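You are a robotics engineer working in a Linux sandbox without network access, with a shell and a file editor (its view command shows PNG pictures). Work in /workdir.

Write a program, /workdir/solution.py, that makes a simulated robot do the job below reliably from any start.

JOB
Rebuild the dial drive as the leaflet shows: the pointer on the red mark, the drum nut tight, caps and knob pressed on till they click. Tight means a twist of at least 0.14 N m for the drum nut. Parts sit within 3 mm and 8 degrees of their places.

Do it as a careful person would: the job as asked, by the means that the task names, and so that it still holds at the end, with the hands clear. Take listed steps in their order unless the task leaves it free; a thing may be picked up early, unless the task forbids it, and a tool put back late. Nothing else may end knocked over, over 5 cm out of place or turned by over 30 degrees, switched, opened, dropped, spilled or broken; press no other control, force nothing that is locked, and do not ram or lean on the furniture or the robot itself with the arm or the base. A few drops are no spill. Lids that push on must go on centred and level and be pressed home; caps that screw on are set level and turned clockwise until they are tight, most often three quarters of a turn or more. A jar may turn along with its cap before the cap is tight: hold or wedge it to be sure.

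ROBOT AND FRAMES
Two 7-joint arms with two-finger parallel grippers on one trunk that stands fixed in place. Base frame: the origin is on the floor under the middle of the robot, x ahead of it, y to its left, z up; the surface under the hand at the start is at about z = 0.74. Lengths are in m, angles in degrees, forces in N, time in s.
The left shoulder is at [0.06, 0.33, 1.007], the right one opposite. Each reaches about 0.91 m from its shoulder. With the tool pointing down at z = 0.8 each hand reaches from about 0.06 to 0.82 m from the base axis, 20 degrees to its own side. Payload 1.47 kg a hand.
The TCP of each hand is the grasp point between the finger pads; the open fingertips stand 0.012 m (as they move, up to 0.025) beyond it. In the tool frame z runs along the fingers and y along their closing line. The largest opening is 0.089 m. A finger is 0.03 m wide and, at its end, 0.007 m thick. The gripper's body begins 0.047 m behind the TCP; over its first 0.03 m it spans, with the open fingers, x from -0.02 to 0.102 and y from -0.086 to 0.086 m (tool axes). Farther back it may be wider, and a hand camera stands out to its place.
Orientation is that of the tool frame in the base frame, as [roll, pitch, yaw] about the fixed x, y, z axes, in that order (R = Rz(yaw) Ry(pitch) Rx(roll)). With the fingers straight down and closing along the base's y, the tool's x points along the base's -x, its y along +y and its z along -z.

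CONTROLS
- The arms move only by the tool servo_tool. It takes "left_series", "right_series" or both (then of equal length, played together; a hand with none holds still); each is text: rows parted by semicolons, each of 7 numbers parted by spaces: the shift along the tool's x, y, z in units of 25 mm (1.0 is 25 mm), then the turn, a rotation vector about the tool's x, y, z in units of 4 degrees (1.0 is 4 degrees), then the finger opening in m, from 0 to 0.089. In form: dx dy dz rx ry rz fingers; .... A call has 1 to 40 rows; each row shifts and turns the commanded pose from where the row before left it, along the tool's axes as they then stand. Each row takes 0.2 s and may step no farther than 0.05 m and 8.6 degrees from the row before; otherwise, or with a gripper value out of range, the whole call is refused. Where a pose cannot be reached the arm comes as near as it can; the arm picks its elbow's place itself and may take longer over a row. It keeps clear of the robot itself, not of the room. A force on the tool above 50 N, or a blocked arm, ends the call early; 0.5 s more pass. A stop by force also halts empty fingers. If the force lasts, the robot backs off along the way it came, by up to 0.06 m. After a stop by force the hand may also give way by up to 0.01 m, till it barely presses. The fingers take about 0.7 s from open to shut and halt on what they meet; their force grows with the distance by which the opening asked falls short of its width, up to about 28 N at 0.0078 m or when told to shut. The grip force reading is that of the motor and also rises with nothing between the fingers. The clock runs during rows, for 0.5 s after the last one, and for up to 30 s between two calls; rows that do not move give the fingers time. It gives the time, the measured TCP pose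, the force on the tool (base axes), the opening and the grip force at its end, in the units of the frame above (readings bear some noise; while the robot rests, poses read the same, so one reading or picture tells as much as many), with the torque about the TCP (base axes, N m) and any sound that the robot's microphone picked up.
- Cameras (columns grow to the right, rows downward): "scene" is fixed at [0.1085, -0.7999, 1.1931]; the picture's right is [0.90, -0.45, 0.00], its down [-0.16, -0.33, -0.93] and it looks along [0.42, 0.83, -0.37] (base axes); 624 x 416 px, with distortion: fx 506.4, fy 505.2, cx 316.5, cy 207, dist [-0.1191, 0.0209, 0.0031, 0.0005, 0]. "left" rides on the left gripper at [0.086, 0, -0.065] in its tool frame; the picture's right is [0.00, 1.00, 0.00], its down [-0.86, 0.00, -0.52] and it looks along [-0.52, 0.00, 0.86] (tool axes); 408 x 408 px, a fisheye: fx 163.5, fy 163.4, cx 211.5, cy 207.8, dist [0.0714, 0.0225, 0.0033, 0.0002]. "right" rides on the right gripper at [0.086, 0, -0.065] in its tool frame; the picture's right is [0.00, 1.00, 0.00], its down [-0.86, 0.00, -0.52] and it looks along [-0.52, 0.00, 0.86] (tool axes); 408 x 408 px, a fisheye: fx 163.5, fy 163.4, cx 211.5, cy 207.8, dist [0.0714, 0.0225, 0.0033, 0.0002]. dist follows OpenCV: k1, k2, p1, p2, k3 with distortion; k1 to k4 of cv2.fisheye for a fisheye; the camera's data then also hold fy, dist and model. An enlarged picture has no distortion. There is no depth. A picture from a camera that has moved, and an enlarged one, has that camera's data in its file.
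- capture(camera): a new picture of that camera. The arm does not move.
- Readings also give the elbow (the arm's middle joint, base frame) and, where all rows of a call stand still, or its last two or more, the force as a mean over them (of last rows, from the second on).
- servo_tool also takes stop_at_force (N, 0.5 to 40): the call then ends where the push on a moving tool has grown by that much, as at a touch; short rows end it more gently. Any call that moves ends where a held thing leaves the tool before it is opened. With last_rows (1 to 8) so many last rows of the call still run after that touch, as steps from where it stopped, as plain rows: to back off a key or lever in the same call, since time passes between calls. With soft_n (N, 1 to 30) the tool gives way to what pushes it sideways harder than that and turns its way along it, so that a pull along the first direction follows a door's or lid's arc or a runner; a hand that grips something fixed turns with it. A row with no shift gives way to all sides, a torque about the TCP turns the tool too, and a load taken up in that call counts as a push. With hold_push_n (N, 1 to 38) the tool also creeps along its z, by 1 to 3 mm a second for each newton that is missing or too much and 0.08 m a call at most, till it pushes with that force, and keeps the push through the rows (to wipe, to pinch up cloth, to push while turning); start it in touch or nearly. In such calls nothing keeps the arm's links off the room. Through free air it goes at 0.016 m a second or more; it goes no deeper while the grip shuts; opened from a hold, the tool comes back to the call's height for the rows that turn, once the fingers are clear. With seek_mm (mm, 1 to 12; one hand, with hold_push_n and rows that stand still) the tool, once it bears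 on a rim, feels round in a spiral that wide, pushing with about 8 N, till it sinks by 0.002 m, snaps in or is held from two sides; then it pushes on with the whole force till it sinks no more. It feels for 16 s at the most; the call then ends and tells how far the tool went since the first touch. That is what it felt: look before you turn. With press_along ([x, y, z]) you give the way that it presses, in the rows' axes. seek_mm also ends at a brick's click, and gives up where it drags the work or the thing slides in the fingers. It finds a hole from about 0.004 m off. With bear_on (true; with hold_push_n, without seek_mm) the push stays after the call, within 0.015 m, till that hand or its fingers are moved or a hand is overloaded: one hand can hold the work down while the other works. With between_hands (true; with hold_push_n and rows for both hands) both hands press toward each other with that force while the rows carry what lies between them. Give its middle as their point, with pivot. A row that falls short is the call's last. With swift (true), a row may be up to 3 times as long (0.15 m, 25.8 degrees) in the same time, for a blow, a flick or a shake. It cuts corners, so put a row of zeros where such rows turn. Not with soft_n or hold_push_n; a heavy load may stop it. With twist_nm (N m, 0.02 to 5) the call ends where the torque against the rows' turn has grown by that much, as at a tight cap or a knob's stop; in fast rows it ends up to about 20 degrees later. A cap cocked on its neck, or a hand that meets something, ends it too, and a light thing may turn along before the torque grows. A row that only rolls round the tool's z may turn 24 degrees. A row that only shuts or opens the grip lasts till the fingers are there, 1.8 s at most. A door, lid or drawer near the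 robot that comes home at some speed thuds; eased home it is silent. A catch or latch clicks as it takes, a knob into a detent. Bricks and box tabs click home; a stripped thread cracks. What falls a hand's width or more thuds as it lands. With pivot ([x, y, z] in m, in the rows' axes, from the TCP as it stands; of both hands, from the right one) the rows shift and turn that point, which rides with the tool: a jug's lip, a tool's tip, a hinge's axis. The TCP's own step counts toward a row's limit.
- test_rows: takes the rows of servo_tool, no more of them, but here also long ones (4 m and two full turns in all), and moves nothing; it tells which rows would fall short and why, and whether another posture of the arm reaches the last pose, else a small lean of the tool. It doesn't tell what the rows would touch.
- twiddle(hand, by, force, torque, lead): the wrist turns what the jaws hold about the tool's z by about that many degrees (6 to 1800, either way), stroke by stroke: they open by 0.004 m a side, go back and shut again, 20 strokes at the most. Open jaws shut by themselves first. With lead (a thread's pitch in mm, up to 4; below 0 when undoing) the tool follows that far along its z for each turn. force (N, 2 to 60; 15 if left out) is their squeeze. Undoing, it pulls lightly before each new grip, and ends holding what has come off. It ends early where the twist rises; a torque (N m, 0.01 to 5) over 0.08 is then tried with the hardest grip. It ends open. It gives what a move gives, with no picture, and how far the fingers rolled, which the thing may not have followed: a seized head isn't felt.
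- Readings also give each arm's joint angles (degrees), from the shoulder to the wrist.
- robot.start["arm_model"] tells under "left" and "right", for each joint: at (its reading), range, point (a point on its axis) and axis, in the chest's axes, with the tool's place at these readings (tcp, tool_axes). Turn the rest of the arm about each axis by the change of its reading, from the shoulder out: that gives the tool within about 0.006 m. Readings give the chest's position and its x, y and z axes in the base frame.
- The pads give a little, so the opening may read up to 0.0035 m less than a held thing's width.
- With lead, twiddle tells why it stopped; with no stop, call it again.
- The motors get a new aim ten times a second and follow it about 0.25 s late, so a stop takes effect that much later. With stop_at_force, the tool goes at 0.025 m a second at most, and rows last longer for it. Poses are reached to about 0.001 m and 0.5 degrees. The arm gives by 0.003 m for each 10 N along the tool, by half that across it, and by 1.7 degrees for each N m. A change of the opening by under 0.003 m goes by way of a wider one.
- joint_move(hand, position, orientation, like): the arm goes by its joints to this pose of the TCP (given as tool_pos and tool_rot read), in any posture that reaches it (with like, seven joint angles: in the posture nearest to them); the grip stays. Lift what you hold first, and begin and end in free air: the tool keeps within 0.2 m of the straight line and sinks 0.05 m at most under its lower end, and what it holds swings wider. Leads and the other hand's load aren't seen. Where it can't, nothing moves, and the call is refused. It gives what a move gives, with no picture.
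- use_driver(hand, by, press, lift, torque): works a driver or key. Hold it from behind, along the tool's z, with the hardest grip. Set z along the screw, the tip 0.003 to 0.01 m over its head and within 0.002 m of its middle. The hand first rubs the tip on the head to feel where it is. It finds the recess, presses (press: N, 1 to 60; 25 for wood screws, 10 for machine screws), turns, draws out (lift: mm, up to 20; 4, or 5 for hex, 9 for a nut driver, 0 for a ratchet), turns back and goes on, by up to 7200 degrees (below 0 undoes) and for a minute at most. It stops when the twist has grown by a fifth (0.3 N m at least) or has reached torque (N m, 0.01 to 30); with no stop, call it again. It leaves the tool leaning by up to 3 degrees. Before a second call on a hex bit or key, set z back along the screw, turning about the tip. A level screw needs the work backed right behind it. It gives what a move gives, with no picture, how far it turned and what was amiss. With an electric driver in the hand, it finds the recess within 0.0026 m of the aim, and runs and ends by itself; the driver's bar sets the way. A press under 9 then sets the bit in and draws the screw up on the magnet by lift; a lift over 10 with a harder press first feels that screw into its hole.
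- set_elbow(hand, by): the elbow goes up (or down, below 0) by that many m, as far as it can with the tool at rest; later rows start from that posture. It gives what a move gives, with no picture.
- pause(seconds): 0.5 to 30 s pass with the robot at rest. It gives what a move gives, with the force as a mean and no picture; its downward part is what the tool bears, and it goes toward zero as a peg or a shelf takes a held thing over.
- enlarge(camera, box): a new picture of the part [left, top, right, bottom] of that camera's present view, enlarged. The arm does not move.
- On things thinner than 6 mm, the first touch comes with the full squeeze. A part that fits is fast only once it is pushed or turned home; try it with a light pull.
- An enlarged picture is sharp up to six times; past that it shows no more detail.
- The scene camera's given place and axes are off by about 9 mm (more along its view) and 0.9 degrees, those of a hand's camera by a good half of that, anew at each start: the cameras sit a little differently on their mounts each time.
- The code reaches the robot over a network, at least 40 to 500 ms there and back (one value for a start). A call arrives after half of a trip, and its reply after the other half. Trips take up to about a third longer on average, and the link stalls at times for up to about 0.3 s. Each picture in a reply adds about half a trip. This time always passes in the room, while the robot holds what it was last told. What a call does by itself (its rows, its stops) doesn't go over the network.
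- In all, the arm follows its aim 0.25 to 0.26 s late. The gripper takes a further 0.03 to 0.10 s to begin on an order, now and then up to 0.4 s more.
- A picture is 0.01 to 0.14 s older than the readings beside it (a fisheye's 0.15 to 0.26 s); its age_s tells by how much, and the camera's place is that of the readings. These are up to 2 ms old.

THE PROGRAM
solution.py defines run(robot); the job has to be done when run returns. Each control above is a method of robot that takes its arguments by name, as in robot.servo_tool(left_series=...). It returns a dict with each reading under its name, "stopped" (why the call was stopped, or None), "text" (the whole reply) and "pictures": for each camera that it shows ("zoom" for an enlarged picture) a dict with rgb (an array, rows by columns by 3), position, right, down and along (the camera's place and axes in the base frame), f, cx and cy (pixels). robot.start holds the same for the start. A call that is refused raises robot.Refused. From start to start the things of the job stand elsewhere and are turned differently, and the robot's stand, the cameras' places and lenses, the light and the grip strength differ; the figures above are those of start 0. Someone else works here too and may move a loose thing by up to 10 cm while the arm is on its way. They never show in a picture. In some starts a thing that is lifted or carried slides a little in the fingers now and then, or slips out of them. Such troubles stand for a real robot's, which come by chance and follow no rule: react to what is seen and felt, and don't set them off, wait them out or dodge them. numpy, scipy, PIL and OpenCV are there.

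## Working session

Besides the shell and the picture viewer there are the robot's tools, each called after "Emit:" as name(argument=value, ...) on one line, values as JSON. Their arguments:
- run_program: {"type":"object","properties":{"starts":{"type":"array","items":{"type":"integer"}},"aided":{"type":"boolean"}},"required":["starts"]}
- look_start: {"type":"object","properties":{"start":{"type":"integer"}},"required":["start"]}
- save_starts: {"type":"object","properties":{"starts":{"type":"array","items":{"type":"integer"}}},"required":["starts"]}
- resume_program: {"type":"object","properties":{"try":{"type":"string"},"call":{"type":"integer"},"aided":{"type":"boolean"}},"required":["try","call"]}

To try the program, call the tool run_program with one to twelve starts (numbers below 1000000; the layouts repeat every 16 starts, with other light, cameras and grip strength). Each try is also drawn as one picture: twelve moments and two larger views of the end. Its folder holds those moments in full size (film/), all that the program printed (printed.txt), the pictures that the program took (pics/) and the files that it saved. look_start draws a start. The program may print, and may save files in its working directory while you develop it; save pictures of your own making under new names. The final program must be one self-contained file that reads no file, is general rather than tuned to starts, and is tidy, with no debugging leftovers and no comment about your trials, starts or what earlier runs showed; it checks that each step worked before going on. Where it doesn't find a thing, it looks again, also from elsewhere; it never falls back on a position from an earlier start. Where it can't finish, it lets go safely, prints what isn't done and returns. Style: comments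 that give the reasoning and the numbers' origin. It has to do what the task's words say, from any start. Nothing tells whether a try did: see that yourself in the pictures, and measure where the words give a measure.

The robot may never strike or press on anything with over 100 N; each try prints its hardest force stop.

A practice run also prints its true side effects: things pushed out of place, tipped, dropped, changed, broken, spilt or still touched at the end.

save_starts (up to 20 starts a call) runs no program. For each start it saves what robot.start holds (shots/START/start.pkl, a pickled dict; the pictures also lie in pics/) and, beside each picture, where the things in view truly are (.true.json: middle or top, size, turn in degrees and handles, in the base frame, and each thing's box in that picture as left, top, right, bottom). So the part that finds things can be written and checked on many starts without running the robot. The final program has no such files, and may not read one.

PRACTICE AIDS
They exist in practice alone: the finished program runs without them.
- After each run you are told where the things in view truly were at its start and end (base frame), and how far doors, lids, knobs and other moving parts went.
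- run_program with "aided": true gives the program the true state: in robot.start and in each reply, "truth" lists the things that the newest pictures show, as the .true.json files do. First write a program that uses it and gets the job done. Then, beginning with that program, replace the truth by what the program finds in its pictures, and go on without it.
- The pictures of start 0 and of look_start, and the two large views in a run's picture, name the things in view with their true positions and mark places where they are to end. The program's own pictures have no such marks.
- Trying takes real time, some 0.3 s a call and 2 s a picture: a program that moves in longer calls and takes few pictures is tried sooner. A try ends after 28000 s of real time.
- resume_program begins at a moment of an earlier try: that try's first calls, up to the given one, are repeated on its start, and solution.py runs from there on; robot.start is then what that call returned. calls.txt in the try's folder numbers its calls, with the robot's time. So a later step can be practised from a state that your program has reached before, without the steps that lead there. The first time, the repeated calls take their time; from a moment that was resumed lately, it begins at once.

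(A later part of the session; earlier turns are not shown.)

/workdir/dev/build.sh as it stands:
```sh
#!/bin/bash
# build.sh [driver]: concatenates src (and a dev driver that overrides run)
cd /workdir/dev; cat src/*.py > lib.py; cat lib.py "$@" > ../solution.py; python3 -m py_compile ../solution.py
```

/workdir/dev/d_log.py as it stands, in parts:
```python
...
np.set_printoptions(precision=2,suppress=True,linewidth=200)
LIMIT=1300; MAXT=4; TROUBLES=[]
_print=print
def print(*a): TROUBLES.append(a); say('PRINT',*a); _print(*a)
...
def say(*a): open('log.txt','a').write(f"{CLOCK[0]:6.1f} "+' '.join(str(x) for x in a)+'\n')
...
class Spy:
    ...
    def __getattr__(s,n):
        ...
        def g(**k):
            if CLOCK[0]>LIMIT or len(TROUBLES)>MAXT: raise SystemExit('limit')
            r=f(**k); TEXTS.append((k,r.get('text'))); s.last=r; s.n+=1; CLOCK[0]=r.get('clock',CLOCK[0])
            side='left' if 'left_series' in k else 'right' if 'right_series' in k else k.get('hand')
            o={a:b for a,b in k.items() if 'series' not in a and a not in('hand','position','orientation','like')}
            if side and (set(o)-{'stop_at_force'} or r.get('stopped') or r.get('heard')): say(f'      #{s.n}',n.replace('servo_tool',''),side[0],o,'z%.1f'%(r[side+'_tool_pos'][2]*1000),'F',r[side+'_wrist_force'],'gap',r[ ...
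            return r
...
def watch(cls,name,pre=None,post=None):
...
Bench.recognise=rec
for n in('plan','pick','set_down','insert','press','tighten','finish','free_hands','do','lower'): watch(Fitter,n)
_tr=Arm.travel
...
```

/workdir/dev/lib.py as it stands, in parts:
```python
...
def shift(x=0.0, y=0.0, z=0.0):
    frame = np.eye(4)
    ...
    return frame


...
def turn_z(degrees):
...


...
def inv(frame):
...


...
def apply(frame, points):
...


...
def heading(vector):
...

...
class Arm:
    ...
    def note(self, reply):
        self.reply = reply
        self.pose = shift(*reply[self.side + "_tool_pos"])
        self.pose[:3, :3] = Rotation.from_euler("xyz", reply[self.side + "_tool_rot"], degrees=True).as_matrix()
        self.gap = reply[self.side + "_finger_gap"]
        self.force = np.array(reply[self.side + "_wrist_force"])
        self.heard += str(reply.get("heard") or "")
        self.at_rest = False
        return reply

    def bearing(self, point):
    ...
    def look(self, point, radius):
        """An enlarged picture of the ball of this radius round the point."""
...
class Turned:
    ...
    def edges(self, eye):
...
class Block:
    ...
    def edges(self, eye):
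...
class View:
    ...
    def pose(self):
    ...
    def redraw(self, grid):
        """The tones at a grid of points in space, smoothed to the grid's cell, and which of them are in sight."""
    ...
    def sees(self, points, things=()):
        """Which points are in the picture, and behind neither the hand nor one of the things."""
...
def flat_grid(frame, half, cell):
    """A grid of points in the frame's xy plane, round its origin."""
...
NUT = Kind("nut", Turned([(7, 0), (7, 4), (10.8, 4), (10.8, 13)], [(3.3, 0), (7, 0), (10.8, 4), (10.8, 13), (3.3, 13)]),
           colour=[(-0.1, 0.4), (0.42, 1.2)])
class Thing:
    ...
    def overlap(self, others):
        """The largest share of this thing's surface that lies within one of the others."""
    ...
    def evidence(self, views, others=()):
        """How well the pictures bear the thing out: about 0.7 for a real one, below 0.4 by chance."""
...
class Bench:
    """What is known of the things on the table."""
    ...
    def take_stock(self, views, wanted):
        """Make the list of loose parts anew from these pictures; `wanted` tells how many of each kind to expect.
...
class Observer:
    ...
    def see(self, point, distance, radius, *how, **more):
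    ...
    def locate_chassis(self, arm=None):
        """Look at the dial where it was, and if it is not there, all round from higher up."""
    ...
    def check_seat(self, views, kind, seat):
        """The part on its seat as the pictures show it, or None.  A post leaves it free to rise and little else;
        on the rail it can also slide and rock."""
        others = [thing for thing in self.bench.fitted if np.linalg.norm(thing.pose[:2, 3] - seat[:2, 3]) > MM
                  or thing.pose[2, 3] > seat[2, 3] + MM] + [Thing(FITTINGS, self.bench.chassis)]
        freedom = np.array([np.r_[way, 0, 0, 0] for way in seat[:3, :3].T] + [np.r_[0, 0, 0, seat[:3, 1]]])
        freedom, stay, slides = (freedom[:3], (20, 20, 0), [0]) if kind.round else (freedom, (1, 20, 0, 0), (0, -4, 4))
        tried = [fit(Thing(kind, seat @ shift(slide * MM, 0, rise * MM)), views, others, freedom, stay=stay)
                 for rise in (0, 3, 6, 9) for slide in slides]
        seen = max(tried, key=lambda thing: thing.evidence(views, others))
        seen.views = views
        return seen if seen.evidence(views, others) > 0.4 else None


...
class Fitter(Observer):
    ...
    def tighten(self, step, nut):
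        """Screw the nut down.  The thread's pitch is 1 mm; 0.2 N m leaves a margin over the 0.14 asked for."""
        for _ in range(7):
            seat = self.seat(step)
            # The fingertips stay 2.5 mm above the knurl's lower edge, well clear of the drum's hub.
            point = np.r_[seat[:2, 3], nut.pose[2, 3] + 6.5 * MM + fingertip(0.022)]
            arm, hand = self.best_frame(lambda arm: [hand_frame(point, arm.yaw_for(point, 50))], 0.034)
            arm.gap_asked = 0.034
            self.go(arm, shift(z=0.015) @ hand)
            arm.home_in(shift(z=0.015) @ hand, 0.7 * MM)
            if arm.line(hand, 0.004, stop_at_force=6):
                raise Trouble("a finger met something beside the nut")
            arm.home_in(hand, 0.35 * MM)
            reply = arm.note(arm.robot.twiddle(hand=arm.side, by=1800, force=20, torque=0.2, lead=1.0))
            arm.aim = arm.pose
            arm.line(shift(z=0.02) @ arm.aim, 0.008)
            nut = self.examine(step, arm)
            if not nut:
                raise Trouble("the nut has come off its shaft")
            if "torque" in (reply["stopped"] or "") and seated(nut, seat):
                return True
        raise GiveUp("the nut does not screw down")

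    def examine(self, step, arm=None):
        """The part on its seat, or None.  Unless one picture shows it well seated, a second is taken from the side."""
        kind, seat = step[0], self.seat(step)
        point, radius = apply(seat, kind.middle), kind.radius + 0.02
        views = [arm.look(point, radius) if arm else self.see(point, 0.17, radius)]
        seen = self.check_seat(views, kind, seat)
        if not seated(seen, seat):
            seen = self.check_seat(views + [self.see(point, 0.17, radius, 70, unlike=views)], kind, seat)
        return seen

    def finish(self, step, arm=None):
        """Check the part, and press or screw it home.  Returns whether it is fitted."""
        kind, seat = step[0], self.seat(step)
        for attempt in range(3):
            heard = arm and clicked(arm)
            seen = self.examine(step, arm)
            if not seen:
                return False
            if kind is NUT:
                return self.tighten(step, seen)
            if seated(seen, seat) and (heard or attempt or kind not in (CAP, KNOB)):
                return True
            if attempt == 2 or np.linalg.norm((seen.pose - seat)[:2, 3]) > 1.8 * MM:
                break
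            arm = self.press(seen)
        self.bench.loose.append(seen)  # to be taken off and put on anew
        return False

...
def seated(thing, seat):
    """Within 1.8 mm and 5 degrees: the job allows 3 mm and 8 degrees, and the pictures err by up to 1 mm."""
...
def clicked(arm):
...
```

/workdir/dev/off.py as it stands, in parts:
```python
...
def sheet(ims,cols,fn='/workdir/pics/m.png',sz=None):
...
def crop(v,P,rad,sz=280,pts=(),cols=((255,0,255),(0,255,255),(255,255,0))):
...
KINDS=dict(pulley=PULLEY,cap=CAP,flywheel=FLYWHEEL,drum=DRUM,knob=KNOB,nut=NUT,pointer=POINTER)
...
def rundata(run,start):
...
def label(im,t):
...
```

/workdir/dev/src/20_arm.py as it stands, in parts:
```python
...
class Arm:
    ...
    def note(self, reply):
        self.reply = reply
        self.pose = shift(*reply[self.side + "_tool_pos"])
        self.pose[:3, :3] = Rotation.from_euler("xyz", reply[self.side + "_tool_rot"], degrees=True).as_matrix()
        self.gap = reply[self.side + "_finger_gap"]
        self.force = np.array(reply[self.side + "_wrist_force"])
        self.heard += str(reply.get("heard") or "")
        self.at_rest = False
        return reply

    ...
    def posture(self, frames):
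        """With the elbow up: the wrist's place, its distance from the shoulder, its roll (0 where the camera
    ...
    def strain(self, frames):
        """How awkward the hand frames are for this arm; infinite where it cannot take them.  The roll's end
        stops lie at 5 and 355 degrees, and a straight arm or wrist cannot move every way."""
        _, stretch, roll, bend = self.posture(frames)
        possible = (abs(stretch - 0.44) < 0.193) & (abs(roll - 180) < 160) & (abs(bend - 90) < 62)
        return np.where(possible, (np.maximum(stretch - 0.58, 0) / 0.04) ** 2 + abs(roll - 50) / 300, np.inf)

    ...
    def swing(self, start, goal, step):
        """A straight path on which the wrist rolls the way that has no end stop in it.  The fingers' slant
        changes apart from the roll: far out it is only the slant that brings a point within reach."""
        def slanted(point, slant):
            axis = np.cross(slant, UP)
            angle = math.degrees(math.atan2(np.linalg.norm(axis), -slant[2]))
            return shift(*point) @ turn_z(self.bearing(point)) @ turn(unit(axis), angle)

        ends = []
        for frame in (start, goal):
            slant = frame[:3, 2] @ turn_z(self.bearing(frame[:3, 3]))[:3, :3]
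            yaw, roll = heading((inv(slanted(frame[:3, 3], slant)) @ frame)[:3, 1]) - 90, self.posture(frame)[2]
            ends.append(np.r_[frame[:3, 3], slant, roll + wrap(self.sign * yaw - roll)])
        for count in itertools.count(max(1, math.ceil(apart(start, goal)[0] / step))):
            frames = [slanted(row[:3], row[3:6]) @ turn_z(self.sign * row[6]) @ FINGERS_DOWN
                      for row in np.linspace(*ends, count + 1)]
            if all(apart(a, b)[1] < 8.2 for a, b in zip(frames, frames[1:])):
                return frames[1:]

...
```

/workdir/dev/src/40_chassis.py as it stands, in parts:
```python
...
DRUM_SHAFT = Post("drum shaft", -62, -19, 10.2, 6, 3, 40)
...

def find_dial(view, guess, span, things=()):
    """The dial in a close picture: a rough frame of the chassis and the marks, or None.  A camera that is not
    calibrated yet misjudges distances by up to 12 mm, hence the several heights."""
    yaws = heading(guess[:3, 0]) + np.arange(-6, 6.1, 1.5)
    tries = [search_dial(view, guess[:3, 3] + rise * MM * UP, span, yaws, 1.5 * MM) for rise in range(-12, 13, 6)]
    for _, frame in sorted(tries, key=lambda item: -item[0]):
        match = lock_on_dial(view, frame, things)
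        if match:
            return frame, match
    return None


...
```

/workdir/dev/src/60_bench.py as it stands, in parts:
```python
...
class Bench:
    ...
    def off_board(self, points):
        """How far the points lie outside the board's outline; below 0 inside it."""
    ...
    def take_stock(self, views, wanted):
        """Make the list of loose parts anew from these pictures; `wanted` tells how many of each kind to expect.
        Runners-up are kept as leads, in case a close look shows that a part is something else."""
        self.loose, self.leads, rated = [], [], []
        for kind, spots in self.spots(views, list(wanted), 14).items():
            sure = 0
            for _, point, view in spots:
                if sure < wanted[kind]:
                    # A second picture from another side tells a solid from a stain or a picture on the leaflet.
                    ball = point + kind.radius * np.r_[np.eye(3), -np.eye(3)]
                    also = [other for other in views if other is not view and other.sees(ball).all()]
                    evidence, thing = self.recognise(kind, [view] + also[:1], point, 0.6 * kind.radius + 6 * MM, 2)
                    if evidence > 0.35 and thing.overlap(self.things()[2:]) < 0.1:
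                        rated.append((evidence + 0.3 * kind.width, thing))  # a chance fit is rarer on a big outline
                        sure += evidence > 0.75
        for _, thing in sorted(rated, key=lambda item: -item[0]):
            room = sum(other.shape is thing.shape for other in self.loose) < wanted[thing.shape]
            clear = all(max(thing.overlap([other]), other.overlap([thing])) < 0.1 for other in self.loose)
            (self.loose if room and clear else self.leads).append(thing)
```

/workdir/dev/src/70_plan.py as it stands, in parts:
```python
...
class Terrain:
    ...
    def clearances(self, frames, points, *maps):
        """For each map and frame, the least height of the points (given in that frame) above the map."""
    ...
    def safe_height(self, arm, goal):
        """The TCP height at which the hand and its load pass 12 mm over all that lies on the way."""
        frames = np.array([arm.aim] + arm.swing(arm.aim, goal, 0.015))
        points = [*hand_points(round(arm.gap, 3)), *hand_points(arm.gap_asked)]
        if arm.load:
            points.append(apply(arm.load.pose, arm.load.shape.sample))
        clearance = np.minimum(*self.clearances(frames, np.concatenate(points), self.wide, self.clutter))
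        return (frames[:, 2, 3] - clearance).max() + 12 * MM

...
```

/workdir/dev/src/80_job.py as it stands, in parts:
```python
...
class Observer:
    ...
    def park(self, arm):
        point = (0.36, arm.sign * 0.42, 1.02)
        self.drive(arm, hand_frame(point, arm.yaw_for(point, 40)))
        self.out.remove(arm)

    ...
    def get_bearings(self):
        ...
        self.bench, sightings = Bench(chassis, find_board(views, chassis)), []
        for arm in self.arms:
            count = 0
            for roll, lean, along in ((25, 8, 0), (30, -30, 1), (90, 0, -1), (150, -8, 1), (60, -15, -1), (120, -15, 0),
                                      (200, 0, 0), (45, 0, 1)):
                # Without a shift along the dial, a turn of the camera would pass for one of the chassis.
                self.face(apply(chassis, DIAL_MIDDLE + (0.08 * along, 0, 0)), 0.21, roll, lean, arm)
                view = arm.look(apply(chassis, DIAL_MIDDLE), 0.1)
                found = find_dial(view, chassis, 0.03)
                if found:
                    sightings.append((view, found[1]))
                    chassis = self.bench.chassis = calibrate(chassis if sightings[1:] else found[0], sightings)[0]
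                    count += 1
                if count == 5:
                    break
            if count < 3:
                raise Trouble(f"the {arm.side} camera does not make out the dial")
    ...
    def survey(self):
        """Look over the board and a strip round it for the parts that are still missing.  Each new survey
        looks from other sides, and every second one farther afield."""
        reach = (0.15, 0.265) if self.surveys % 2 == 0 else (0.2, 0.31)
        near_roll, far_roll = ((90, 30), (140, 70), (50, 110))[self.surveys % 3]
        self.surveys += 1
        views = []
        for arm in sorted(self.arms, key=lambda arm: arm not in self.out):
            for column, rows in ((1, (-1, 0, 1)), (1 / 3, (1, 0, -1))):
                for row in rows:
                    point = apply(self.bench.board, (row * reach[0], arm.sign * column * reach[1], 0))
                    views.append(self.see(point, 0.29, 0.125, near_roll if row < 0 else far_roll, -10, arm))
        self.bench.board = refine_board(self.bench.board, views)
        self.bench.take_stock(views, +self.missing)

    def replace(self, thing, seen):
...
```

```bash
cd /workdir; cat > dev/ctx.sh <<'E'
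#!/bin/bash
# ctx.sh run start before after [max]
f=$(ls /workdir/runs/$1_start$2/log.txt); grep -B$3 -A$4 -m${5:-9} PRINT $f | sed 's/  */ /g; s/axle at the dial.s //; s/stop_at_force/sf/' | cut -c1-${W:-170}
E
cat > dev/span.sh <<'E'
#!/bin/bash
awk -v a=$3 -v b=$4 '$1>=a && $1<=b' /workdir/runs/$1_start$2/log.txt | sed 's/  */ /g; s/axle at the dial.s //; s/stop_at_force/sf/' | cut -c1-${W:-170}
E
chmod +x dev/*.sh; for s in 36 38 39; do echo "=== $s"; head -1 runs/017_start$s/log.txt; dev/ctx.sh 017 $s 9 3; done; grep -h -m1 TRAVEL runs/017*/log.txt | cut -c1-400
```

```text
=== 36
  60.1 get_bearings -> None ch [ 671.1 -114.5  771.4] -90.0 mark -56.0 [array([ 5.4, -4.2,  5.4]), array([ -0.5,   2.3, -11. ])]
 319.1 lower r [715.6 -13.4 797. ] -> 0.004887 
 321.7 insert r (pulley low end 6) -> True 
 322.8 check_seat pulley -> None None
 327.4 check_seat pulley -> <pulley [717.4 -3.4 776.7] t0> off [-0.1 -0.2 0.8] ang 0.0 ev 0.40
 327.4 finish (pulley low end 6) r -> True 
 327.4 do (pulley low end 6) -> None 
 327.4 plan <cap [731. 96.6 757.4] t0F> [ 717.4 -227.2 780.4] -> (Plan 2.5l w13 a10 h10 r29 x4 False) 
 338.9 recognise 1 (0.03502 <cap [727.6 102.3 757.3] t90F>)
 338.9 pick RAISED Trouble('the cap is not where it was')
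 338.9 PRINT cap: the cap is not where it was; looking again
 342.2 free_hands -> None 
 351.1 chassis seen [-0.13 0.18] 0.12 146
 351.1 locate_chassis -> None 
--
 707.9 #444 r {'sf': 5} z815.2 F [-0.1, 0.2, 1.3] gap 0.0159 STOP 
 707.9 lower r [717.1 -62.5 800.8] -> 0.01441 
 715.6 #445 r {'hold_push_n': 8, 'seek_mm': 4, 'press_along': [-0.17708474031958332, -0.00687092572334394, 0.9841716238165223]} z806.4 F [-0.8, -0.4, 1.0] gap 0.0159 stop
 718.0 #447 r {'sf': 5} z806.4 F [0.6, 0.7, 0.2] gap 0.0159 STOP 
 718.0 lower r [717.1 -62.5 800.8] -> 0.005611 
 720.6 insert r (pointer None 2.5) -> True 
 721.7 check_seat pointer -> None None
 727.5 check_seat pointer -> None None
 727.5 finish (pointer None 2.5) r -> False 
 727.5 PRINT pointer: the pointer is not on its seat; looking again
 732.7 free_hands -> None 
 735.5 chassis seen [-0.9 -1.89] 0.05 146
 735.5 locate_chassis -> None 
--
1041.2 #646 r {'sf': 5} z823.5 F [-0.5, -0.2, -1.1] gap 0.0471 STOP 
1043.8 #648 r {'sf': 5} z821.8 F [0.0, -0.5, -1.0] gap 0.0471 STOP 
1046.0 #650 r {'sf': 5} z821.9 F [0.4, -1.3, 0.7] gap 0.0471 STOP 
1048.2 #652 r {'sf': 5} z822.3 F [1.4, -1.2, -1.0] gap 0.0471 STOP 
1049.2 lower r [ 650.9 -185.6 796.7] -> 0.0255 
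1051.7 chassis seen [-0.43 0.02] -0.18 70
1051.7 glance_at_dial r -> True 
1051.7 check_load r -> moved [0. 0. 0.] pitch 0.0
1051.7 insert RAISED Trouble('the flywheel does not sit in the fingers as it was taken')
1051.7 PRINT flywheel: the flywheel does not sit in the fingers as it was taken; looking again
1056.5 check_load r -> moved [0. 0. 0.] pitch 0.0
1058.9 #661 r {'sf': 3} z783.0 F [0.0, 0.3, -0.6] gap 0.0471 STOP 
1058.9 lower r [535. 5.1 778.7] -> 0.00431 
--
 ~~~~~~~~~^^^^^^^^^^^^^^^^^^^^^^^^^^^^^^^^^^^^^^^^^^^^^^^^^^
 File "solution.py", line 189, in play
 self.note(self.robot.servo_tool(**{self.side + "_series": text}, **options))
 ~~~~~~~~~~~~~~~~~~~~~^^^^^^^^^^^^^^^^^^^^^^^^^^^^^^^^^^^^^^^^^^^^
 File "solution.py", line 1830, in g
 if CLOCK[0]>LIMIT or len(TROUBLES)>MAXT: raise SystemExit('limit')
 ^^^^^^^^^^^^^^^^^^^^^^^^^
SystemExit: limit

1347.2 PRINT EXC SystemExit('limit')
1347.2 END cpu 223
=== 38
  65.5 get_bearings -> None ch [520.1  -9.6 771.1] -92.2 mark -56.1 [array([-1.7,  4.8,  4.2]), array([ 4.1,  2.4, -0.9])]
 195.5 #115 l {'sf': 5} z818.6 F [0.0, 0.4, -0.3] gap 0.0227 STOP 
 195.5 lower l [ 558.7 -122.9 804.9] -> 0.01368 
 203.7 #116 l {'hold_push_n': 8, 'seek_mm': 4, 'press_along': [-0.013962180339145272, -0.0017451582382867672, 0.9999010010710562]} z804.2 F [-0.5, -0.1, 0.5] gap 0.0227 s
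 206.3 #118 l {'sf': 5} z804.2 F [-0.5, -0.8, -0.2] gap 0.0227 STOP 
 206.3 lower l [ 558.7 -122.9 804.9] -> -0.0007237 
 208.8 insert l (pulley high end 6) -> True 
 210.1 check_seat pulley -> None None
 220.7 check_seat pulley -> None None
 220.7 finish (pulley high end 6) l -> False 
 220.7 PRINT pulley: the pulley is not on its seat; looking again
 223.8 free_hands -> None 
 227.5 chassis seen [-0.64 0.16] -0.61 148
 227.5 locate_chassis -> None 
=== 39
  61.3 get_bearings -> None ch [ 532.8 -157.4  771.5] -91.0 mark -56.0 [array([  1.4,   4. , -10.8]), array([-2.6, -5.7, -2.6])]
 240.4 check_load r -> moved [-0.5 0.2 0.7] pitch 0.8
 251.1 #155 r {'sf': 5} z808.2 F [-0.4, -0.5, 2.5] gap 0.0223 STOP 
 253.4 #157 r {'sf': 5} z808.3 F [0.4, 0.2, 0.0] gap 0.0223 STOP 
 255.9 #159 r {'sf': 5} z808.2 F [0.5, -1.7, 0.5] gap 0.0223 STOP 
 258.5 #161 r {'sf': 5} z808.3 F [1.6, -2.3, 1.2] gap 0.0223 STOP 
 259.5 lower r [581.3 -46.7 798.8] -> 0.009995 
 262.4 glance_at_dial r -> False 
 262.4 check_load r -> moved [0. 0. 0.] pitch 0.0
 262.4 insert RAISED Trouble('the pulley does not sit in the fingers as it was taken')
 262.4 PRINT pulley: the pulley does not sit in the fingers as it was taken; looking again
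 267.8 check_load r -> moved [0. 0. 0.] pitch 0.0
 270.4 #170 r {'sf': 3} z782.2 F [0.9, -0.4, 0.4] gap 0.0223 STOP 
 272.6 #172 r {'sf': 3} z782.3 F [-0.3, -0.1, -1.0] gap 0.0223 STOP 
 926.2 TRAVEL [500.7  96.8 847.6] [501.1  98.2 884.4] h0.834 got [500.9  97.4 855.5] ang 58.8 post [[0.542, 14.467, 68.71], [0.553, 90.169, 74.485]] [77.4, 43.3, -44.5, 87.9, 32.9, 62.0, 175.4] [92.0, 86.5, -100.4, 83.5, 87.6, 100.2, 175.1] ['clock: 925.0\nleft_tool_pos: [0.36, 0.4206, 1.0234]\nleft_tool_rot: [179.8, 0.1, -123.6]\nleft_wrist_force: [0.8, 1.4, 0.3]\nleft_torque: [-0.02, -0.01, -0.0
 637.4 TRAVEL [542.9   2.2 810.3] [538.2   8.5 813.3] h0.809 got [538.4   6.2 814.3] ang 8.4 post [[0.54, 56.54, 72.293], [0.554, 338.018, 77.253]] [161.7, -71.0, -102.9, 87.0, -56.9, 78.3, -87.7] [175.2, -58.3, -117.7, 83.5, -51.6, 79.9, 175.4] ['clock: 637.4\nleft_tool_pos: [0.3585, 0.4238, 1.0197]\nleft_tool_rot: [-179.8, -0.2, -123.2]\nleft_wrist_force: [0.2, -0.4, -0.6]\nleft_torque: [0.0, 0.
 443.6 TRAVEL [ 364.9 -294.8  831.2] [ 362.7 -299.5  809.1] h0.799 got [ 361.8 -295.5  821.1] ang 21.0 post [[0.601, 110.148, 70.967], [0.619, 90.547, 77.844]] [75.0, 51.1, -17.6, 67.2, 15.8, 59.2, -77.6] [77.3, 53.1, -18.5, 65.3, 9.0, 59.7, -83.5] ['clock: 442.4\nleft_tool_pos: [0.3619, -0.2957, 0.8212]\nleft_tool_rot: [-175.1, 6.2, -145.4]\nleft_wrist_force: [0.5, -0.2, -0.3]\nleft_torque: [0.0,
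```

```bash
cd /workdir; dev/span.sh 017 36 262 320; echo; dev/span.sh 017 38 140 196; echo; dev/span.sh 017 39 215 241; grep -m1 TRAVEL runs/017_start37/log.txt | cut -c380-
```

```text
 269.3 #177 r {'sf': 5} z819.7 F [0.9, -0.3, 0.6] gap 0.023 STOP 
 269.3 lower r [713.5 -6.6 799.3] -> 0.02043 
 281.4 #178 r {'hold_push_n': 8, 'seek_mm': 4, 'press_along': [-0.4383711467890774, 0.003137376709708789, 0.898788570538261]} z814.4 F [0.9, 0.3, -0.1] gap 0.023 stopped 
 283.6 #180 r {'sf': 5} z814.6 F [-0.7, 0.0, 0.0] gap 0.023 STOP 
 283.6 lower r [713.5 -6.6 799.3] -> 0.01533 
 286.3 glance_at_dial r -> False 
 286.3 check_load r -> moved [ 0. -0. -0.6] pitch 13.5
 291.0 check_load r -> moved [0.3 0. 0.2] pitch 0.4
 300.8 #196 r {'sf': 5} z818.7 F [0.0, -1.0, 1.2] gap 0.023 STOP 
 303.1 #198 r {'sf': 5} z818.9 F [-0.2, -0.4, 0.4] gap 0.023 STOP 
 305.4 #200 r {'sf': 5} z818.6 F [0.1, -0.5, 0.7] gap 0.023 STOP 
 307.8 #202 r {'sf': 5} z818.5 F [0.3, 0.6, 0.5] gap 0.023 STOP 
 308.7 lower r [715.6 -13.4 797. ] -> 0.02149 
 315.6 #204 r {'hold_push_n': 8, 'seek_mm': 4, 'press_along': [-0.6252426563357053, -0.005448387818073108, 0.7804113887998146]} z811.8 F [2.2, 0.2, 0.1] gap 0.023 stopped
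 319.1 #206 r {'sf': 5} z801.9 F [-0.2, -0.1, 0.7] gap 0.023 STOP 
 319.1 lower r [715.6 -13.4 797. ] -> 0.004887 

 148.0 recognise 1 (0.829 <pulley [319.3 -77.6 755.6] t0F>)
 156.2 pick <pulley [319. -77.8 755.6] t0F> [ 558.8 -123.2 777.1] -> (l True) 
 161.3 glance_at_dial l -> False 
 165.4 chassis seen [-0.99 1.06] 0.05 148
 165.4 locate_chassis l -> None 
 169.9 check_load l -> moved [-0.3 -0.2 0.9] pitch 0.3
 181.2 #102 l {'sf': 5} z818.5 F [-0.3, 0.4, -1.2] gap 0.0227 STOP 
 181.2 lower l [ 558.7 -122.9 804.9] -> 0.01364 
 183.9 glance_at_dial l -> False 
 183.9 check_load l -> moved [-0.2 -0. 0.1] pitch 0.6
 195.5 #115 l {'sf': 5} z818.6 F [0.0, 0.4, -0.3] gap 0.0227 STOP 
 195.5 lower l [ 558.7 -122.9 804.9] -> 0.01368 

 219.0 recognise 1 (0.8612 <pulley [531. 108.5 756. ] t0F>)
 228.1 pick <pulley [531.2 108.9 756. ] t0F> [577.9 -46.2 777.5] -> (r True) 
 232.4 glance_at_dial r -> False 
 236.2 chassis seen [-0.18 -1.13] 0.01 147
 236.2 locate_chassis r -> None 
 240.4 check_load r -> moved [-0.5 0.2 0.7] pitch 0.8
]\nleft_torque: [0.0, 0.0, -0.02]\nleft_finger_gap: 0.0453\nleft_gripper_force: 0.2\nleft_joint angles: [77.4, 53.1, -18.6, 65.3, 9.0, 59.7, -83.6]\nleft_elbow: [0.1329, 0.0733, 1.']
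```

```bash
cd /workdir; W=150 dev/span.sh 017 34 840 1040 | grep -v TRAVEL; echo; W=150 dev/ctx.sh 017 42 8 14
```

```text
 842.1 check_seat nut -> None None
 852.9 check_seat nut -> <nut [502.4 96.8 803.2] t0> off [ 0. -0. -0.6] ang 0.0 ev 0.49
 920.0 #491 twiddle r {'by': 1800, 'force': 20, 'torque': 0.2, 'lead': 1.0} z827.6 F [-0.2, 0.1, -0.1] gap 0.0327 910.0
 922.4 check_seat nut -> None None
 940.4 check_seat nut -> None None
 940.4 tighten RAISED Trouble('the nut has come off its shaft')
 940.4 finish RAISED Trouble('the nut has come off its shaft')
 940.4 PRINT nut: the nut has come off its shaft; looking again
 943.3 free_hands -> None 
 946.9 chassis seen [-0.42 -0.46] 0.22 136
 946.9 locate_chassis -> None 
 950.1 check_seat nut -> <nut [501.2 97. 804.5] t0> off [-0. 0.2 0.7] ang 0.0 ev 0.68
1018.9 #522 twiddle r {'by': 1800, 'force': 20, 'torque': 0.2, 'lead': 1.0} z827.7 F [0.7, -0.5, 0.0] gap 0.033 the twist at the wrist rose to the tor
1021.3 check_seat nut -> <nut [501.3 96.6 805.5] t0> off [ 0.1 -0.2 1.7] ang 0.0 ev 0.55
1021.3 tighten (nut drum shaft 26) <nut [501.2 97. 804.5] t0> -> True 
1021.3 finish (nut drum shaft 26) -> True 
1021.3 do (nut drum shaft 26) -> None 
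1028.1 chassis seen [-1.04 0.73] 0.08 136
1028.1 locate_chassis -> None 
1031.4 check_seat pointer -> <pointer [563.3 90.7 782.6] t0> off [ 0. -0.6 0.3] ang 0.4 ev 0.80
1037.4 END cpu 109

 510.0 #290 l {'sf': 24} z813.4 F [-8.2, 4.2, 18.9] gap 0.0128 snap 
 513.2 insert l (cap low end 15) -> True 
 514.6 check_seat cap -> <cap [661.1 47.4 792.9] t0> off [0. 0. 0.4] ang 0.0 ev 0.84
 514.6 finish (cap low end 15) l -> True 
 514.6 do (cap low end 15) -> None 
 514.6 plan <pointer [426.5 -66. 760. ] t0F> [661.8 -8.6 774. ] -> (Plan 2.2l w16 a0 h0 r106 x-0 True) 
 523.3 recognise 1 (0.7968 <pointer [426.7 -66.4 760. ] t0F>)
 532.4 pick RAISED Trouble('the fingers closed to 0.1 mm on the pointer')
 532.4 PRINT pointer: the fingers closed to 0.1 mm on the pointer; looking again
 535.4 free_hands -> None 
 539.9 chassis seen [-0.61 0.91] 0.06 145
 539.9 locate_chassis -> None 
 543.9 check_seat pointer -> None None
 550.5 check_seat pointer -> None None
 550.5 finish (pointer None 2.5) -> False 
 608.3 survey -> None board [585.3 -64.8 751.5] <knob [398.9 -19.4 750.5] t0F> <flywheel [ 445.2 -210.1 758.5] t0F> <drum [ 460. -289.7 761.5] t0F> <n
 608.3 plan <pointer [ 457.8 -109.3 760. ] t0F> [661.8 -8.6 774. ] -> (Plan 2.0r w16 a0 h0 r329 x-0 True) 
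 632.4 recognise 1 (0.8304 <pointer [ 458. -109.1 760. ] t0F>)
 641.4 pick <pointer [ 457.8 -109.3 760. ] t0F> [661.8 -8.6 774. ] -> (r True) 
 650.5 chassis seen [ 0.28 -0.51] -0.03 62
 650.5 glance_at_dial r -> True 
 650.5 check_load r -> moved [ 0.1 0. -0.2] pitch 1.0
 665.0 #371 r {'sf': 5} z807.6 F [-0.3, 0.5, 0.4] gap 0.0159 STOP 
```

```bash
cd /workdir/dev; python3 - <<'E'
def sub(p,*pairs):
    s=open(p).read()
    for a,b in pairs:
        assert a in s,a
        s=s.replace(a,b)
    open(p,'w').write(s)
sub('src/40_chassis.py',('''def find_dial(view, guess, span, things=()):
    """The dial in a close picture: a rough frame of the chassis and the marks, or None.  A camera that is not
    calibrated yet misjudges distances by up to 12 mm, hence the several heights."""''','''def find_dial(view, guess, span, things=(), rises=(0,)):
    """The dial in a close picture: a rough frame of the chassis and the marks, or None.  It is tried at each
    of the `rises` (mm) above the guess."""'''),("for rise in range(-12, 13, 6)]","for rise in rises]"))
sub('src/80_job.py',("found = find_dial(view, chassis, 0.03)","found = find_dial(view, chassis, 0.03, rises=range(-12, 13, 6))  # as much as a mount can be off"),
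 ("point = (0.36, arm.sign * 0.42, 1.02)","point = (0.27, arm.sign * 0.56, 1.06)"))
sub('src/20_arm.py',('''        for frame in (start, goal):
            slant = frame''','''        for frame, roll in ((start, self.joints[6] + 180), (goal, self.posture(goal)[2])):
            slant = frame'''),("yaw, roll = heading((inv(slanted(frame[:3, 3], slant)) @ frame)[:3, 1]) - 90, self.posture(frame)[2]","yaw = heading((inv(slanted(frame[:3, 3], slant)) @ frame)[:3, 1]) - 90"),
 ('''        self.force = np''','''        self.joints = reply[self.side + "_joint angles"]
        self.force = np'''),("(abs(roll - 180) < 160)","(abs(roll - 170) < 150)"))
sub('d_log.py',("for n in('plan','pick','set_down','insert','press','tighten','finish','free_hands','do','lower'): watch(Fitter,n)","for n in('plan','pick','set_down','insert','press','tighten','finish','free_hands','lower'): watch(Fitter,n)\nwatch(Fitter,'do',post=lambda s,*a:[np.round(a.joints).astype(int) for a in s.out])"),
 ("o={a:b for a,b in k.items() if 'series' not in a and a not in('hand',","o={a:b for a,b in k.items() if 'series' not in a and a not in('press_along','hand',"))
E
cat >> off.py <<'E'
def sub(p,*pairs):
    p='/workdir/dev/'+p; s=open(p).read()
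    for a,b in pairs:
        assert a in s,a
        s=s.replace(a,b)
    open(p,'w').write(s)
E
cat > ed.py <<'E'
def sub(p,*pairs):
    p='/workdir/dev/'+p; s=open(p).read()
    for a,b in pairs:
        assert a in s,a
        s=s.replace(a,b)
    open(p,'w').write(s)
def span(p,a,b,new):
    p='/workdir/dev/'+p; s=open(p).read(); i=s.index(a); j=s.index(b,i) if b else len(s)
    open(p,'w').write(s[:i]+new+s[j:])
E
./build.sh d_log.py; cat > t31.py <<'E'
from off import *
ims=[]
for st in(34,38,39,42):
    D=rundata(17,st)
    E=[e for e in D['log'] if e['tag'] in('finish','tighten') and np.linalg.norm(apply(e['chassis'],DRUM_SHAFT.foot)[:2]-e['point'][:2])<.003 and e['point'][2]>.795]
    for e in E[:5 if st==34 else 3]:
        v=e['view']; t=[t for t in e['truth'] if 'nut' in t['name']][0]; th=Thing(NUT,shift(*t['centre']-NUT.middle))
        ims.append(label(crop(v,th.middle,.025,240,[th.edges(v,())[0]]),'%d %.0f z%.0f'%(st,e['t'],t['centre'][2]*1000)))
sheet(ims,5)
E
python3 t31.py; grep -h -E "check_seat +nut|twiddle" ../runs/017_start{38,39,42,36}/log.txt | sed 's/  */ /g' | cut -c1-200
```

```text
 640.9 check_seat nut -> <nut [503.1 53.8 809.6] t0> off [-0. -0.1 6. ] ang 0.0 ev 0.70
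 651.2 check_seat nut -> <nut [503.1 53.8 809.4] t0> off [ 0. -0.2 5.8] ang 0.0 ev 0.69
 730.3 #443 twiddle l {'by': 1800, 'force': 20, 'torque': 0.2, 'lead': 1.0} z831.8 F [0.7, 0.7, 0.2] gap 0.0325 1100.0
 732.9 check_seat nut -> <nut [503.1 54.2 806.4] t0> off [0. 0.3 2.8] ang 0.0 ev 0.61
 737.8 check_seat nut -> <nut [503. 54.1 806.3] t0> off [-0.1 0.2 2.7] ang 0.0 ev 0.59
 823.4 #457 twiddle l {'by': 1800, 'force': 20, 'torque': 0.2, 'lead': 1.0} z829.2 F [-0.1, 0.4, 0.2] gap 0.0336 the twist at the wrist rose to the torque asked for 1072.0
 825.9 check_seat nut -> <nut [502.9 54. 803.1] t0> off [-0.2 0.1 -0.5] ang 0.0 ev 0.65
 731.7 check_seat nut -> <nut [514.8 -95.1 809.9] t0> off [-0. 0.1 5.9] ang 0.0 ev 0.70
 741.4 check_seat nut -> <nut [514.9 -95. 809.6] t0> off [0. 0.2 5.6] ang 0.0 ev 0.62
 813.4 #490 twiddle r {'by': 1800, 'force': 20, 'torque': 0.2, 'lead': 1.0} z831.7 F [-0.6, 0.4, -0.5] gap 0.0322 1170.0
 815.9 check_seat nut -> <nut [514.8 -95.1 806.4] t0> off [-0.1 0. 2.4] ang 0.0 ev 0.76
 825.1 check_seat nut -> <nut [514.8 -94.9 806.1] t0> off [-0.1 0.2 2.1] ang 0.0 ev 0.72
 894.6 #500 twiddle r {'by': 1800, 'force': 20, 'torque': 0.2, 'lead': 1.0} z828.6 F [0.0, 0.0, 0.4] gap 0.0324 the twist at the wrist rose to the torque asked for 994.0
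 897.1 check_seat nut -> <nut [514.7 -95. 802.4] t0> off [-0.1 0.1 -1.6] ang 0.0 ev 0.72
 852.5 check_seat nut -> <nut [599.7 -3.3 810.1] t0> off [0. 0. 6.] ang 0.0 ev 0.70
 863.1 check_seat nut -> <nut [599.7 -3.3 810.1] t0> off [-0.1 0. 6.1] ang 0.0 ev 0.71
 941.0 #508 twiddle l {'by': 1800, 'force': 20, 'torque': 0.2, 'lead': 1.0} z831.2 F [0.5, -0.6, -0.1] gap 0.0327 1090.0
 944.2 check_seat nut -> <nut [599.7 -3.2 806.7] t0> off [-0. 0.2 2.7] ang 0.0 ev 0.64
 949.3 check_seat nut -> <nut [599.6 -3.2 806.6] t0> off [-0.1 0.1 2.6] ang 0.0 ev 0.66
1036.7 #522 twiddle l {'by': 1800, 'force': 20, 'torque': 0.2, 'lead': 1.0} z828.8 F [-0.7, 0.5, 0.6] gap 0.0325 the twist at the wrist rose to the torque asked for 1081.0
1039.5 check_seat nut -> <nut [599.5 -3.2 803.7] t0> off [-0.2 0.1 -0.3] ang 0.0 ev 0.66
1273.4 check_seat nut -> <nut [651.5 -52.3 809. ] t0> off [0. 0. 5.] ang 0.0 ev 0.70
1277.9 check_seat nut -> <nut [651.5 -52.3 809.2] t0> off [-0. -0. 5.3] ang 0.0 ev 0.64
1347.2 #833 twiddle r {'by': 1800, 'force': 20, 'torque': 0.2, 'lead': 1.0} z831.4 F [0.1, -0.1, -0.1] gap 0.0336 1200.0
```

View /workdir/pics/m.png

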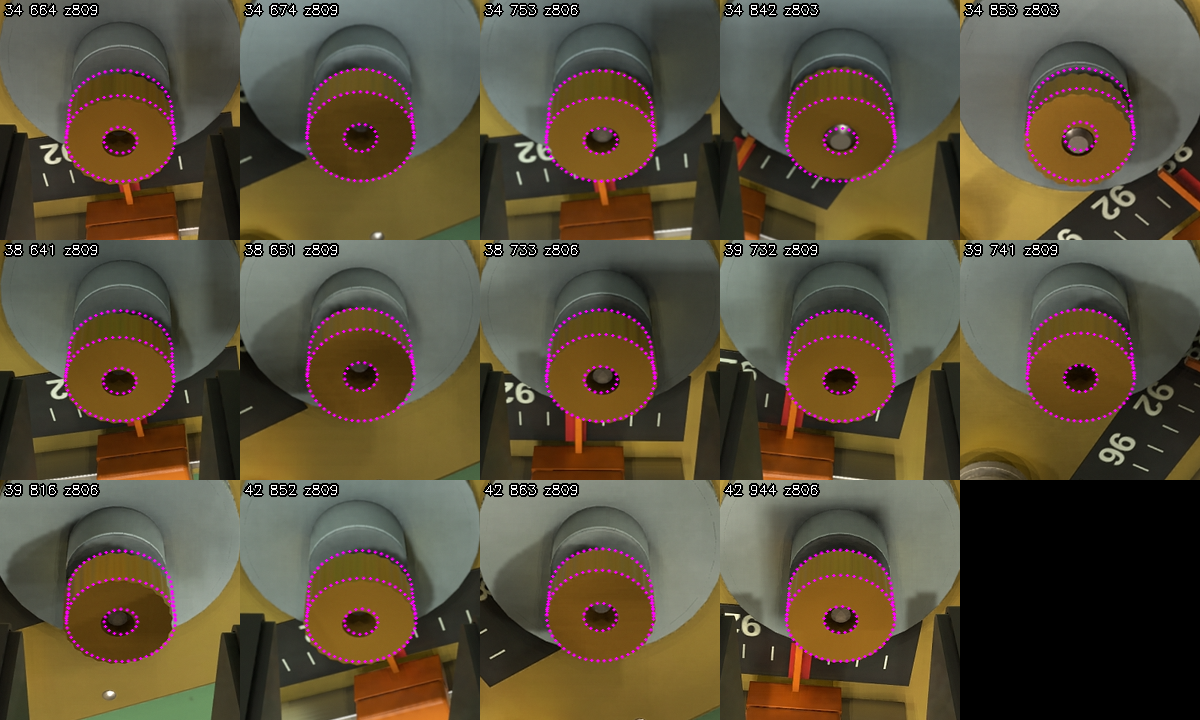

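```bash
cd /workdir; W=220 dev/span.sh 017 34 660 843; grep twiddle runs/017_start34/log.txt | tail -1; grep -c . runs/017_start34/log.txt; grep -h " do " runs/017_start38/log.txt | cut -c1-50
```

```text
 660.9 #451 r {'sf': 5} z832.1 F [0.4, 0.7, 0.4] gap 0.0216 STOP 
 660.9 lower r [501.9 97. 826.2] -> 0.005933 
 663.2 insert r (nut drum shaft 26) -> True 
 664.4 check_seat nut -> <nut [502.4 96.8 809.6] t0> off [-0. -0.1 5.8] ang 0.0 ev 0.73
 673.8 check_seat nut -> <nut [502.3 96.8 809.6] t0> off [-0. -0.1 5.8] ang 0.0 ev 0.47
 750.6 #467 twiddle l {'by': 1800, 'force': 20, 'torque': 0.2, 'lead': 1.0} z832.0 F [0.0, 0.2, -0.3] gap 0.0336 1110.0
 753.0 check_seat nut -> <nut [502.4 97.1 805.3] t0> off [0. 0.2 1.5] ang 0.0 ev 0.53
 839.8 #478 twiddle l {'by': 1800, 'force': 20, 'torque': 0.2, 'lead': 1.0} z828.4 F [0.6, 0.3, -1.0] gap 0.033 1121.0
 842.1 check_seat nut -> None None
1018.9       #522 twiddle r {'by': 1800, 'force': 20, 'torque': 0.2, 'lead': 1.0} z827.7 F [0.7, -0.5, 0.0] gap 0.033 the twist at the wrist rose to the torque asked for  749.0
192
 230.9 do (pulley axle at the dial's high end 6) -
 265.3 do (pulley middle axle 6) -> None 
 311.9 do (pulley axle at the dial's low end 6) ->
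 349.6 do (cap axle at the dial's high end 15) -> 
 385.9 do (cap middle axle 15) -> None 
 429.2 do (cap axle at the dial's low end 15) -> N
 477.5 do (pointer None 2.5) -> None 
 520.8 do (flywheel drive shaft 4) -> None 
 568.8 do (drum drum shaft 6) -> None 
 601.7 do (knob drive shaft 18) -> None 
 825.9 do (nut drum shaft 26) -> None 
```

```bash
cd /workdir/dev; python3 - <<'E'
from ed import *
span('src/80_job.py',"    def examine(self","    def finish(self",'''    def examine(self, step, arm=None):
        """The part on its seat, or None.  Unless one picture shows it well seated, the chassis is located anew,
        as pressing can shift it, and a second picture is taken from the side."""
        kind, seat = step[0], self.seat(step)
        point, radius = apply(seat, kind.middle), kind.radius + 0.02
        views = [arm.look(point, radius) if arm else self.see(point, 0.17, radius)]
        seen = self.check_seat(views, kind, seat)
        if not (seated(seen, seat) or kind is NUT and seen and seen.evidence(views) > 0.6):
            self.locate_chassis()
            views.append(self.see(apply(self.seat(step), kind.middle), 0.17, radius, 70, unlike=views))
            seen = self.check_seat(views, kind, self.seat(step))
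        return seen

''')
sub('src/80_job.py',('''        kind, seat = step[0], self.seat(step)
        for attempt in range(3):
            heard = arm and clicked(arm)
            seen = self.examine(step, arm)
''','''        kind = step[0]
        for attempt in range(3):
            heard = arm and clicked(arm)
            seen, seat = self.examine(step, arm), self.seat(step)
'''),("and seated(nut, seat):","and seated(nut, self.seat(step)):"),
("point = np.r_[seat[:2, 3], nut.pose[2, 3]","point = np.r_[nut.pose[:2, 3], nut.pose[2, 3]"),
("            seat = self.seat(step)\n            # The fingertips","            # The fingertips"),
("""        freedom, stay, slides = (freedom[:3], (20, 20, 0), [0]) if kind.round else (freedom, (1, 20, 0, 0), (0, -4, 4))
""","""        firm = 20 if len(views) == 1 else 1  # one picture hardly tells a rise from a shift
        freedom, stay, slides = (freedom[:3], (firm, firm, 0), [0]) if kind.round else (freedom, (1, firm, 0, 0), (0, -4, 4))
"""))
sub('d_log.py',("            return r\n        return g","            if n=='twiddle' or 'seek_mm' in k: say('TEXT',[l for l in r['text'].split('\\n') if not l.startswith(('left_','right_','chest','clock'))],r[side+'_torque'])\n            return r\n        return g"))
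E
./build.sh d_log.py; cat > t32.py <<'E'
from off import *
import lib
def surveys(D):
    S=[];cur=[]
    for e in D['log']:
        if e['tag']=='survey':
            cur.append(e)
            if len(cur)==12: S.append(cur); cur=[]
    return S
def truth_of(S):
    T={}
    for e in S:
        for t in e['truth']:
            if t['name'].split()[-1] in KINDS: T[tuple(t['centre'])]=t
    ch=S[0]['chassis']
    return [t for t in T.values() if not (t['centre'][2]>.775)]
if __name__=='__main__':
  for run,st in[(13,32),(13,41),(13,46),(17,34),(17,37),(17,42),(17,36)]:
    D=rundata(run,st)
    for S in surveys(D)[:2]:
        b=Bench(S[0]['chassis'],D['board']); T=truth_of(S); V=[e['view'] for e in S]
        W=collections.Counter(kind(t) for t in T); t0=time.time()
        b.take_stock(V,W); out=[]
        for t in T:
            d=[(np.linalg.norm(th.middle-t['centre']),th) for th in b.loose if th.shape is kind(t)]
            if not d or min(d,key=lambda x:x[0])[0]>.012:
                l=[i for i,th in enumerate([x for x in b.leads if x.shape is kind(t)]) if np.linalg.norm(th.middle-t['centre'])<.012]
                out.append(f"MISS {kind(t).name} {t['centre']} lead{l} seen{sum(v.sees(np.array([t['centre']]))[0] for v in V)}")
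        print(run,st,len(T),'%.0fs'%(time.time()-t0),out,flush=True)
E
python3 t32.py
```

```text
13 32 11 35s []
13 32 11 24s []
13 41 11 30s []
13 41 11 33s ['MISS flywheel [0.322, -0.383, 0.755] lead[1] seen2']
13 46 11 31s []
13 46 11 27s ['MISS pulley [0.751, 0.194, 0.755] lead[] seen1', 'MISS drum [0.79, 0.102, 0.761] lead[0] seen2']
17 34 11 29s []
17 37 11 35s ['MISS pointer [0.367, -0.288, 0.753] lead[0] seen2']
17 37 5 26s ['MISS nut [0.479, 0.165, 0.757] lead[] seen1']
17 42 11 24s []
17 42 5 17s []
17 36 11 32s []
17 36 8 23s ['MISS pointer [0.609, -0.291, 0.759] lead[] seen1']
```

```bash
cd /workdir/dev; cat > t33.py <<'E'
from t32 import *
ims=[]
for run,st,k in[(13,46,0),(13,46,1),(17,37,0),(17,37,1),(17,36,0),(17,36,1)]:
    D=rundata(run,st); S=surveys(D)[k]; V=[e['view'] for e in S]
    g=flat_grid(D['board']@turn_z(-90),(.42,.3),.002)
    cnt=np.zeros(g.shape[:2]); im=np.zeros(g.shape)
    for v in V:
        t,s=v.redraw(g); s=cv2.erode(s.astype(np.uint8),np.ones((15,15)))>0; cnt+=s; im+=(np.exp(t)-15)*s[...,None]
    im=(im/np.maximum(cnt,1)[...,None]); im[cnt==0]=(255,0,255); im[cnt==1]*=.6
    ims.append(label(im.clip(0,255).astype(np.uint8)[::-1],f'{st} {k}'))
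sheet(ims,2)
E
python3 t33.py
```

```text
(no output)
```

View /workdir/pics/m.png

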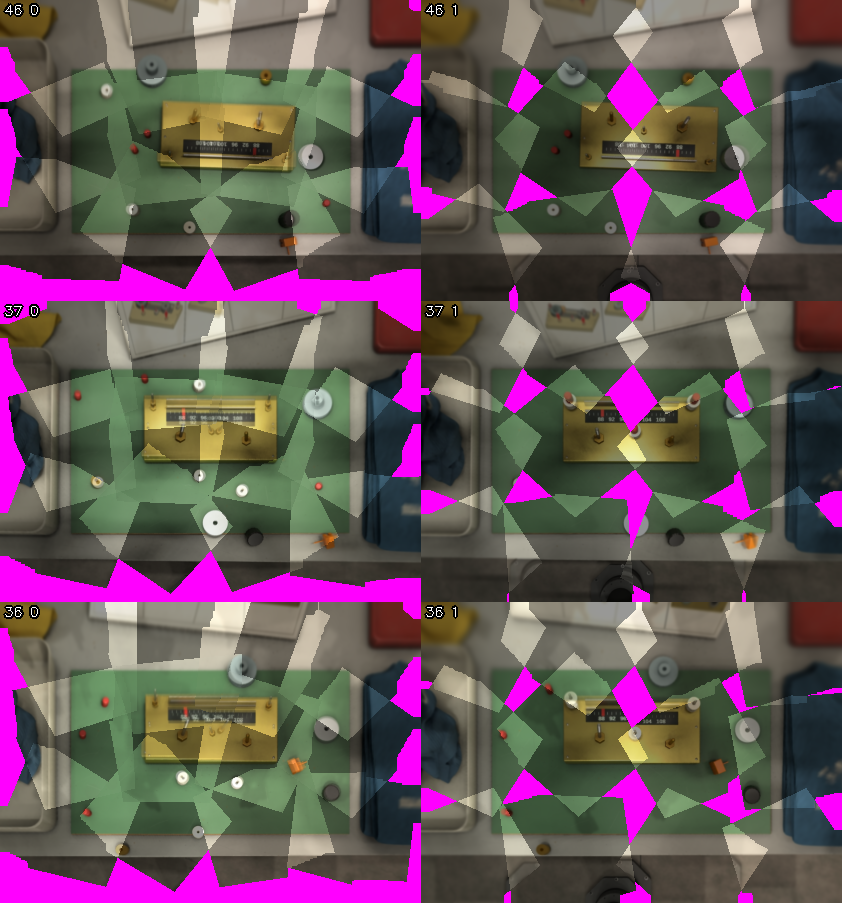

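```bash
cd /workdir/dev; python3 - <<'E'
from ed import *
sub('src/80_job.py',('''        """Look over the board and a strip round it for the parts that are still missing.  Each new survey
        looks from other sides, and every second one farther afield."""
        reach = (0.15, 0.265) if self.surveys % 2 == 0 else (0.2, 0.31)
        near_roll, far_roll = ((90, 30), (140, 70), (50, 110))[self.surveys % 3]
''','''        """Look over the board and 0.1 m round it for the parts that are still missing, in twelve pictures
        that overlap.  Each new survey looks from other sides."""
        near_roll, far_roll, ahead = ((90, 30, 0), (140, 70, 0.02), (50, 110, -0.02))[self.surveys % 3]
'''),("(row * reach[0], arm.sign * column * reach[1], 0)","(ahead + 0.15 * row, arm.sign * column * 0.265, 0)"))
sub('src/60_bench.py',('''                        rated.append((evidence + 0.3 * kind.width, thing))  # a chance fit is rarer on a big outline
''','''                        # A chance fit is rarer on a big outline, and commoner in the clutter round the board.
                        astray = max(0.0, self.off_board(thing.middle) - kind.radius)
                        rated.append((evidence + 0.3 * kind.width - min(3 * astray, 0.2), thing))
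'''))
sub('src/70_plan.py',('''        """The TCP height at which the hand and its load pass 12 mm over all that lies on the way."""''','''        """The TCP height at which the hand and its load pass 12 mm over all that lies on the way, and over
        a part 20 mm high that someone may have put there."""'''),
("clearance = np.minimum(*self.clearances(frames, np.concatenate(points), self.wide, self.clutter))","clearance, = self.clearances(frames, np.concatenate(points), np.maximum(self.wide, self.clutter).clip(0.02))"))
sub('d_log.py',("LIMIT=1300","LIMIT=1400"))
E
./build.sh d_log.py
```

```text
(no output)
```

Emit:
run_program(starts=[32,33,35,37,41,45,46,47], aided=true)

```text
start 32: the simulator could not run this start; take another

start 33: the simulator could not run this start; take another

start 35: the simulator could not run this start; take another

start 37: the simulator could not run this start; take another

start 41: the simulator could not run this start; take another

start 45: the simulator could not run this start; take another

start 46: the simulator could not run this start; take another

start 47: the simulator could not run this start; take another
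```

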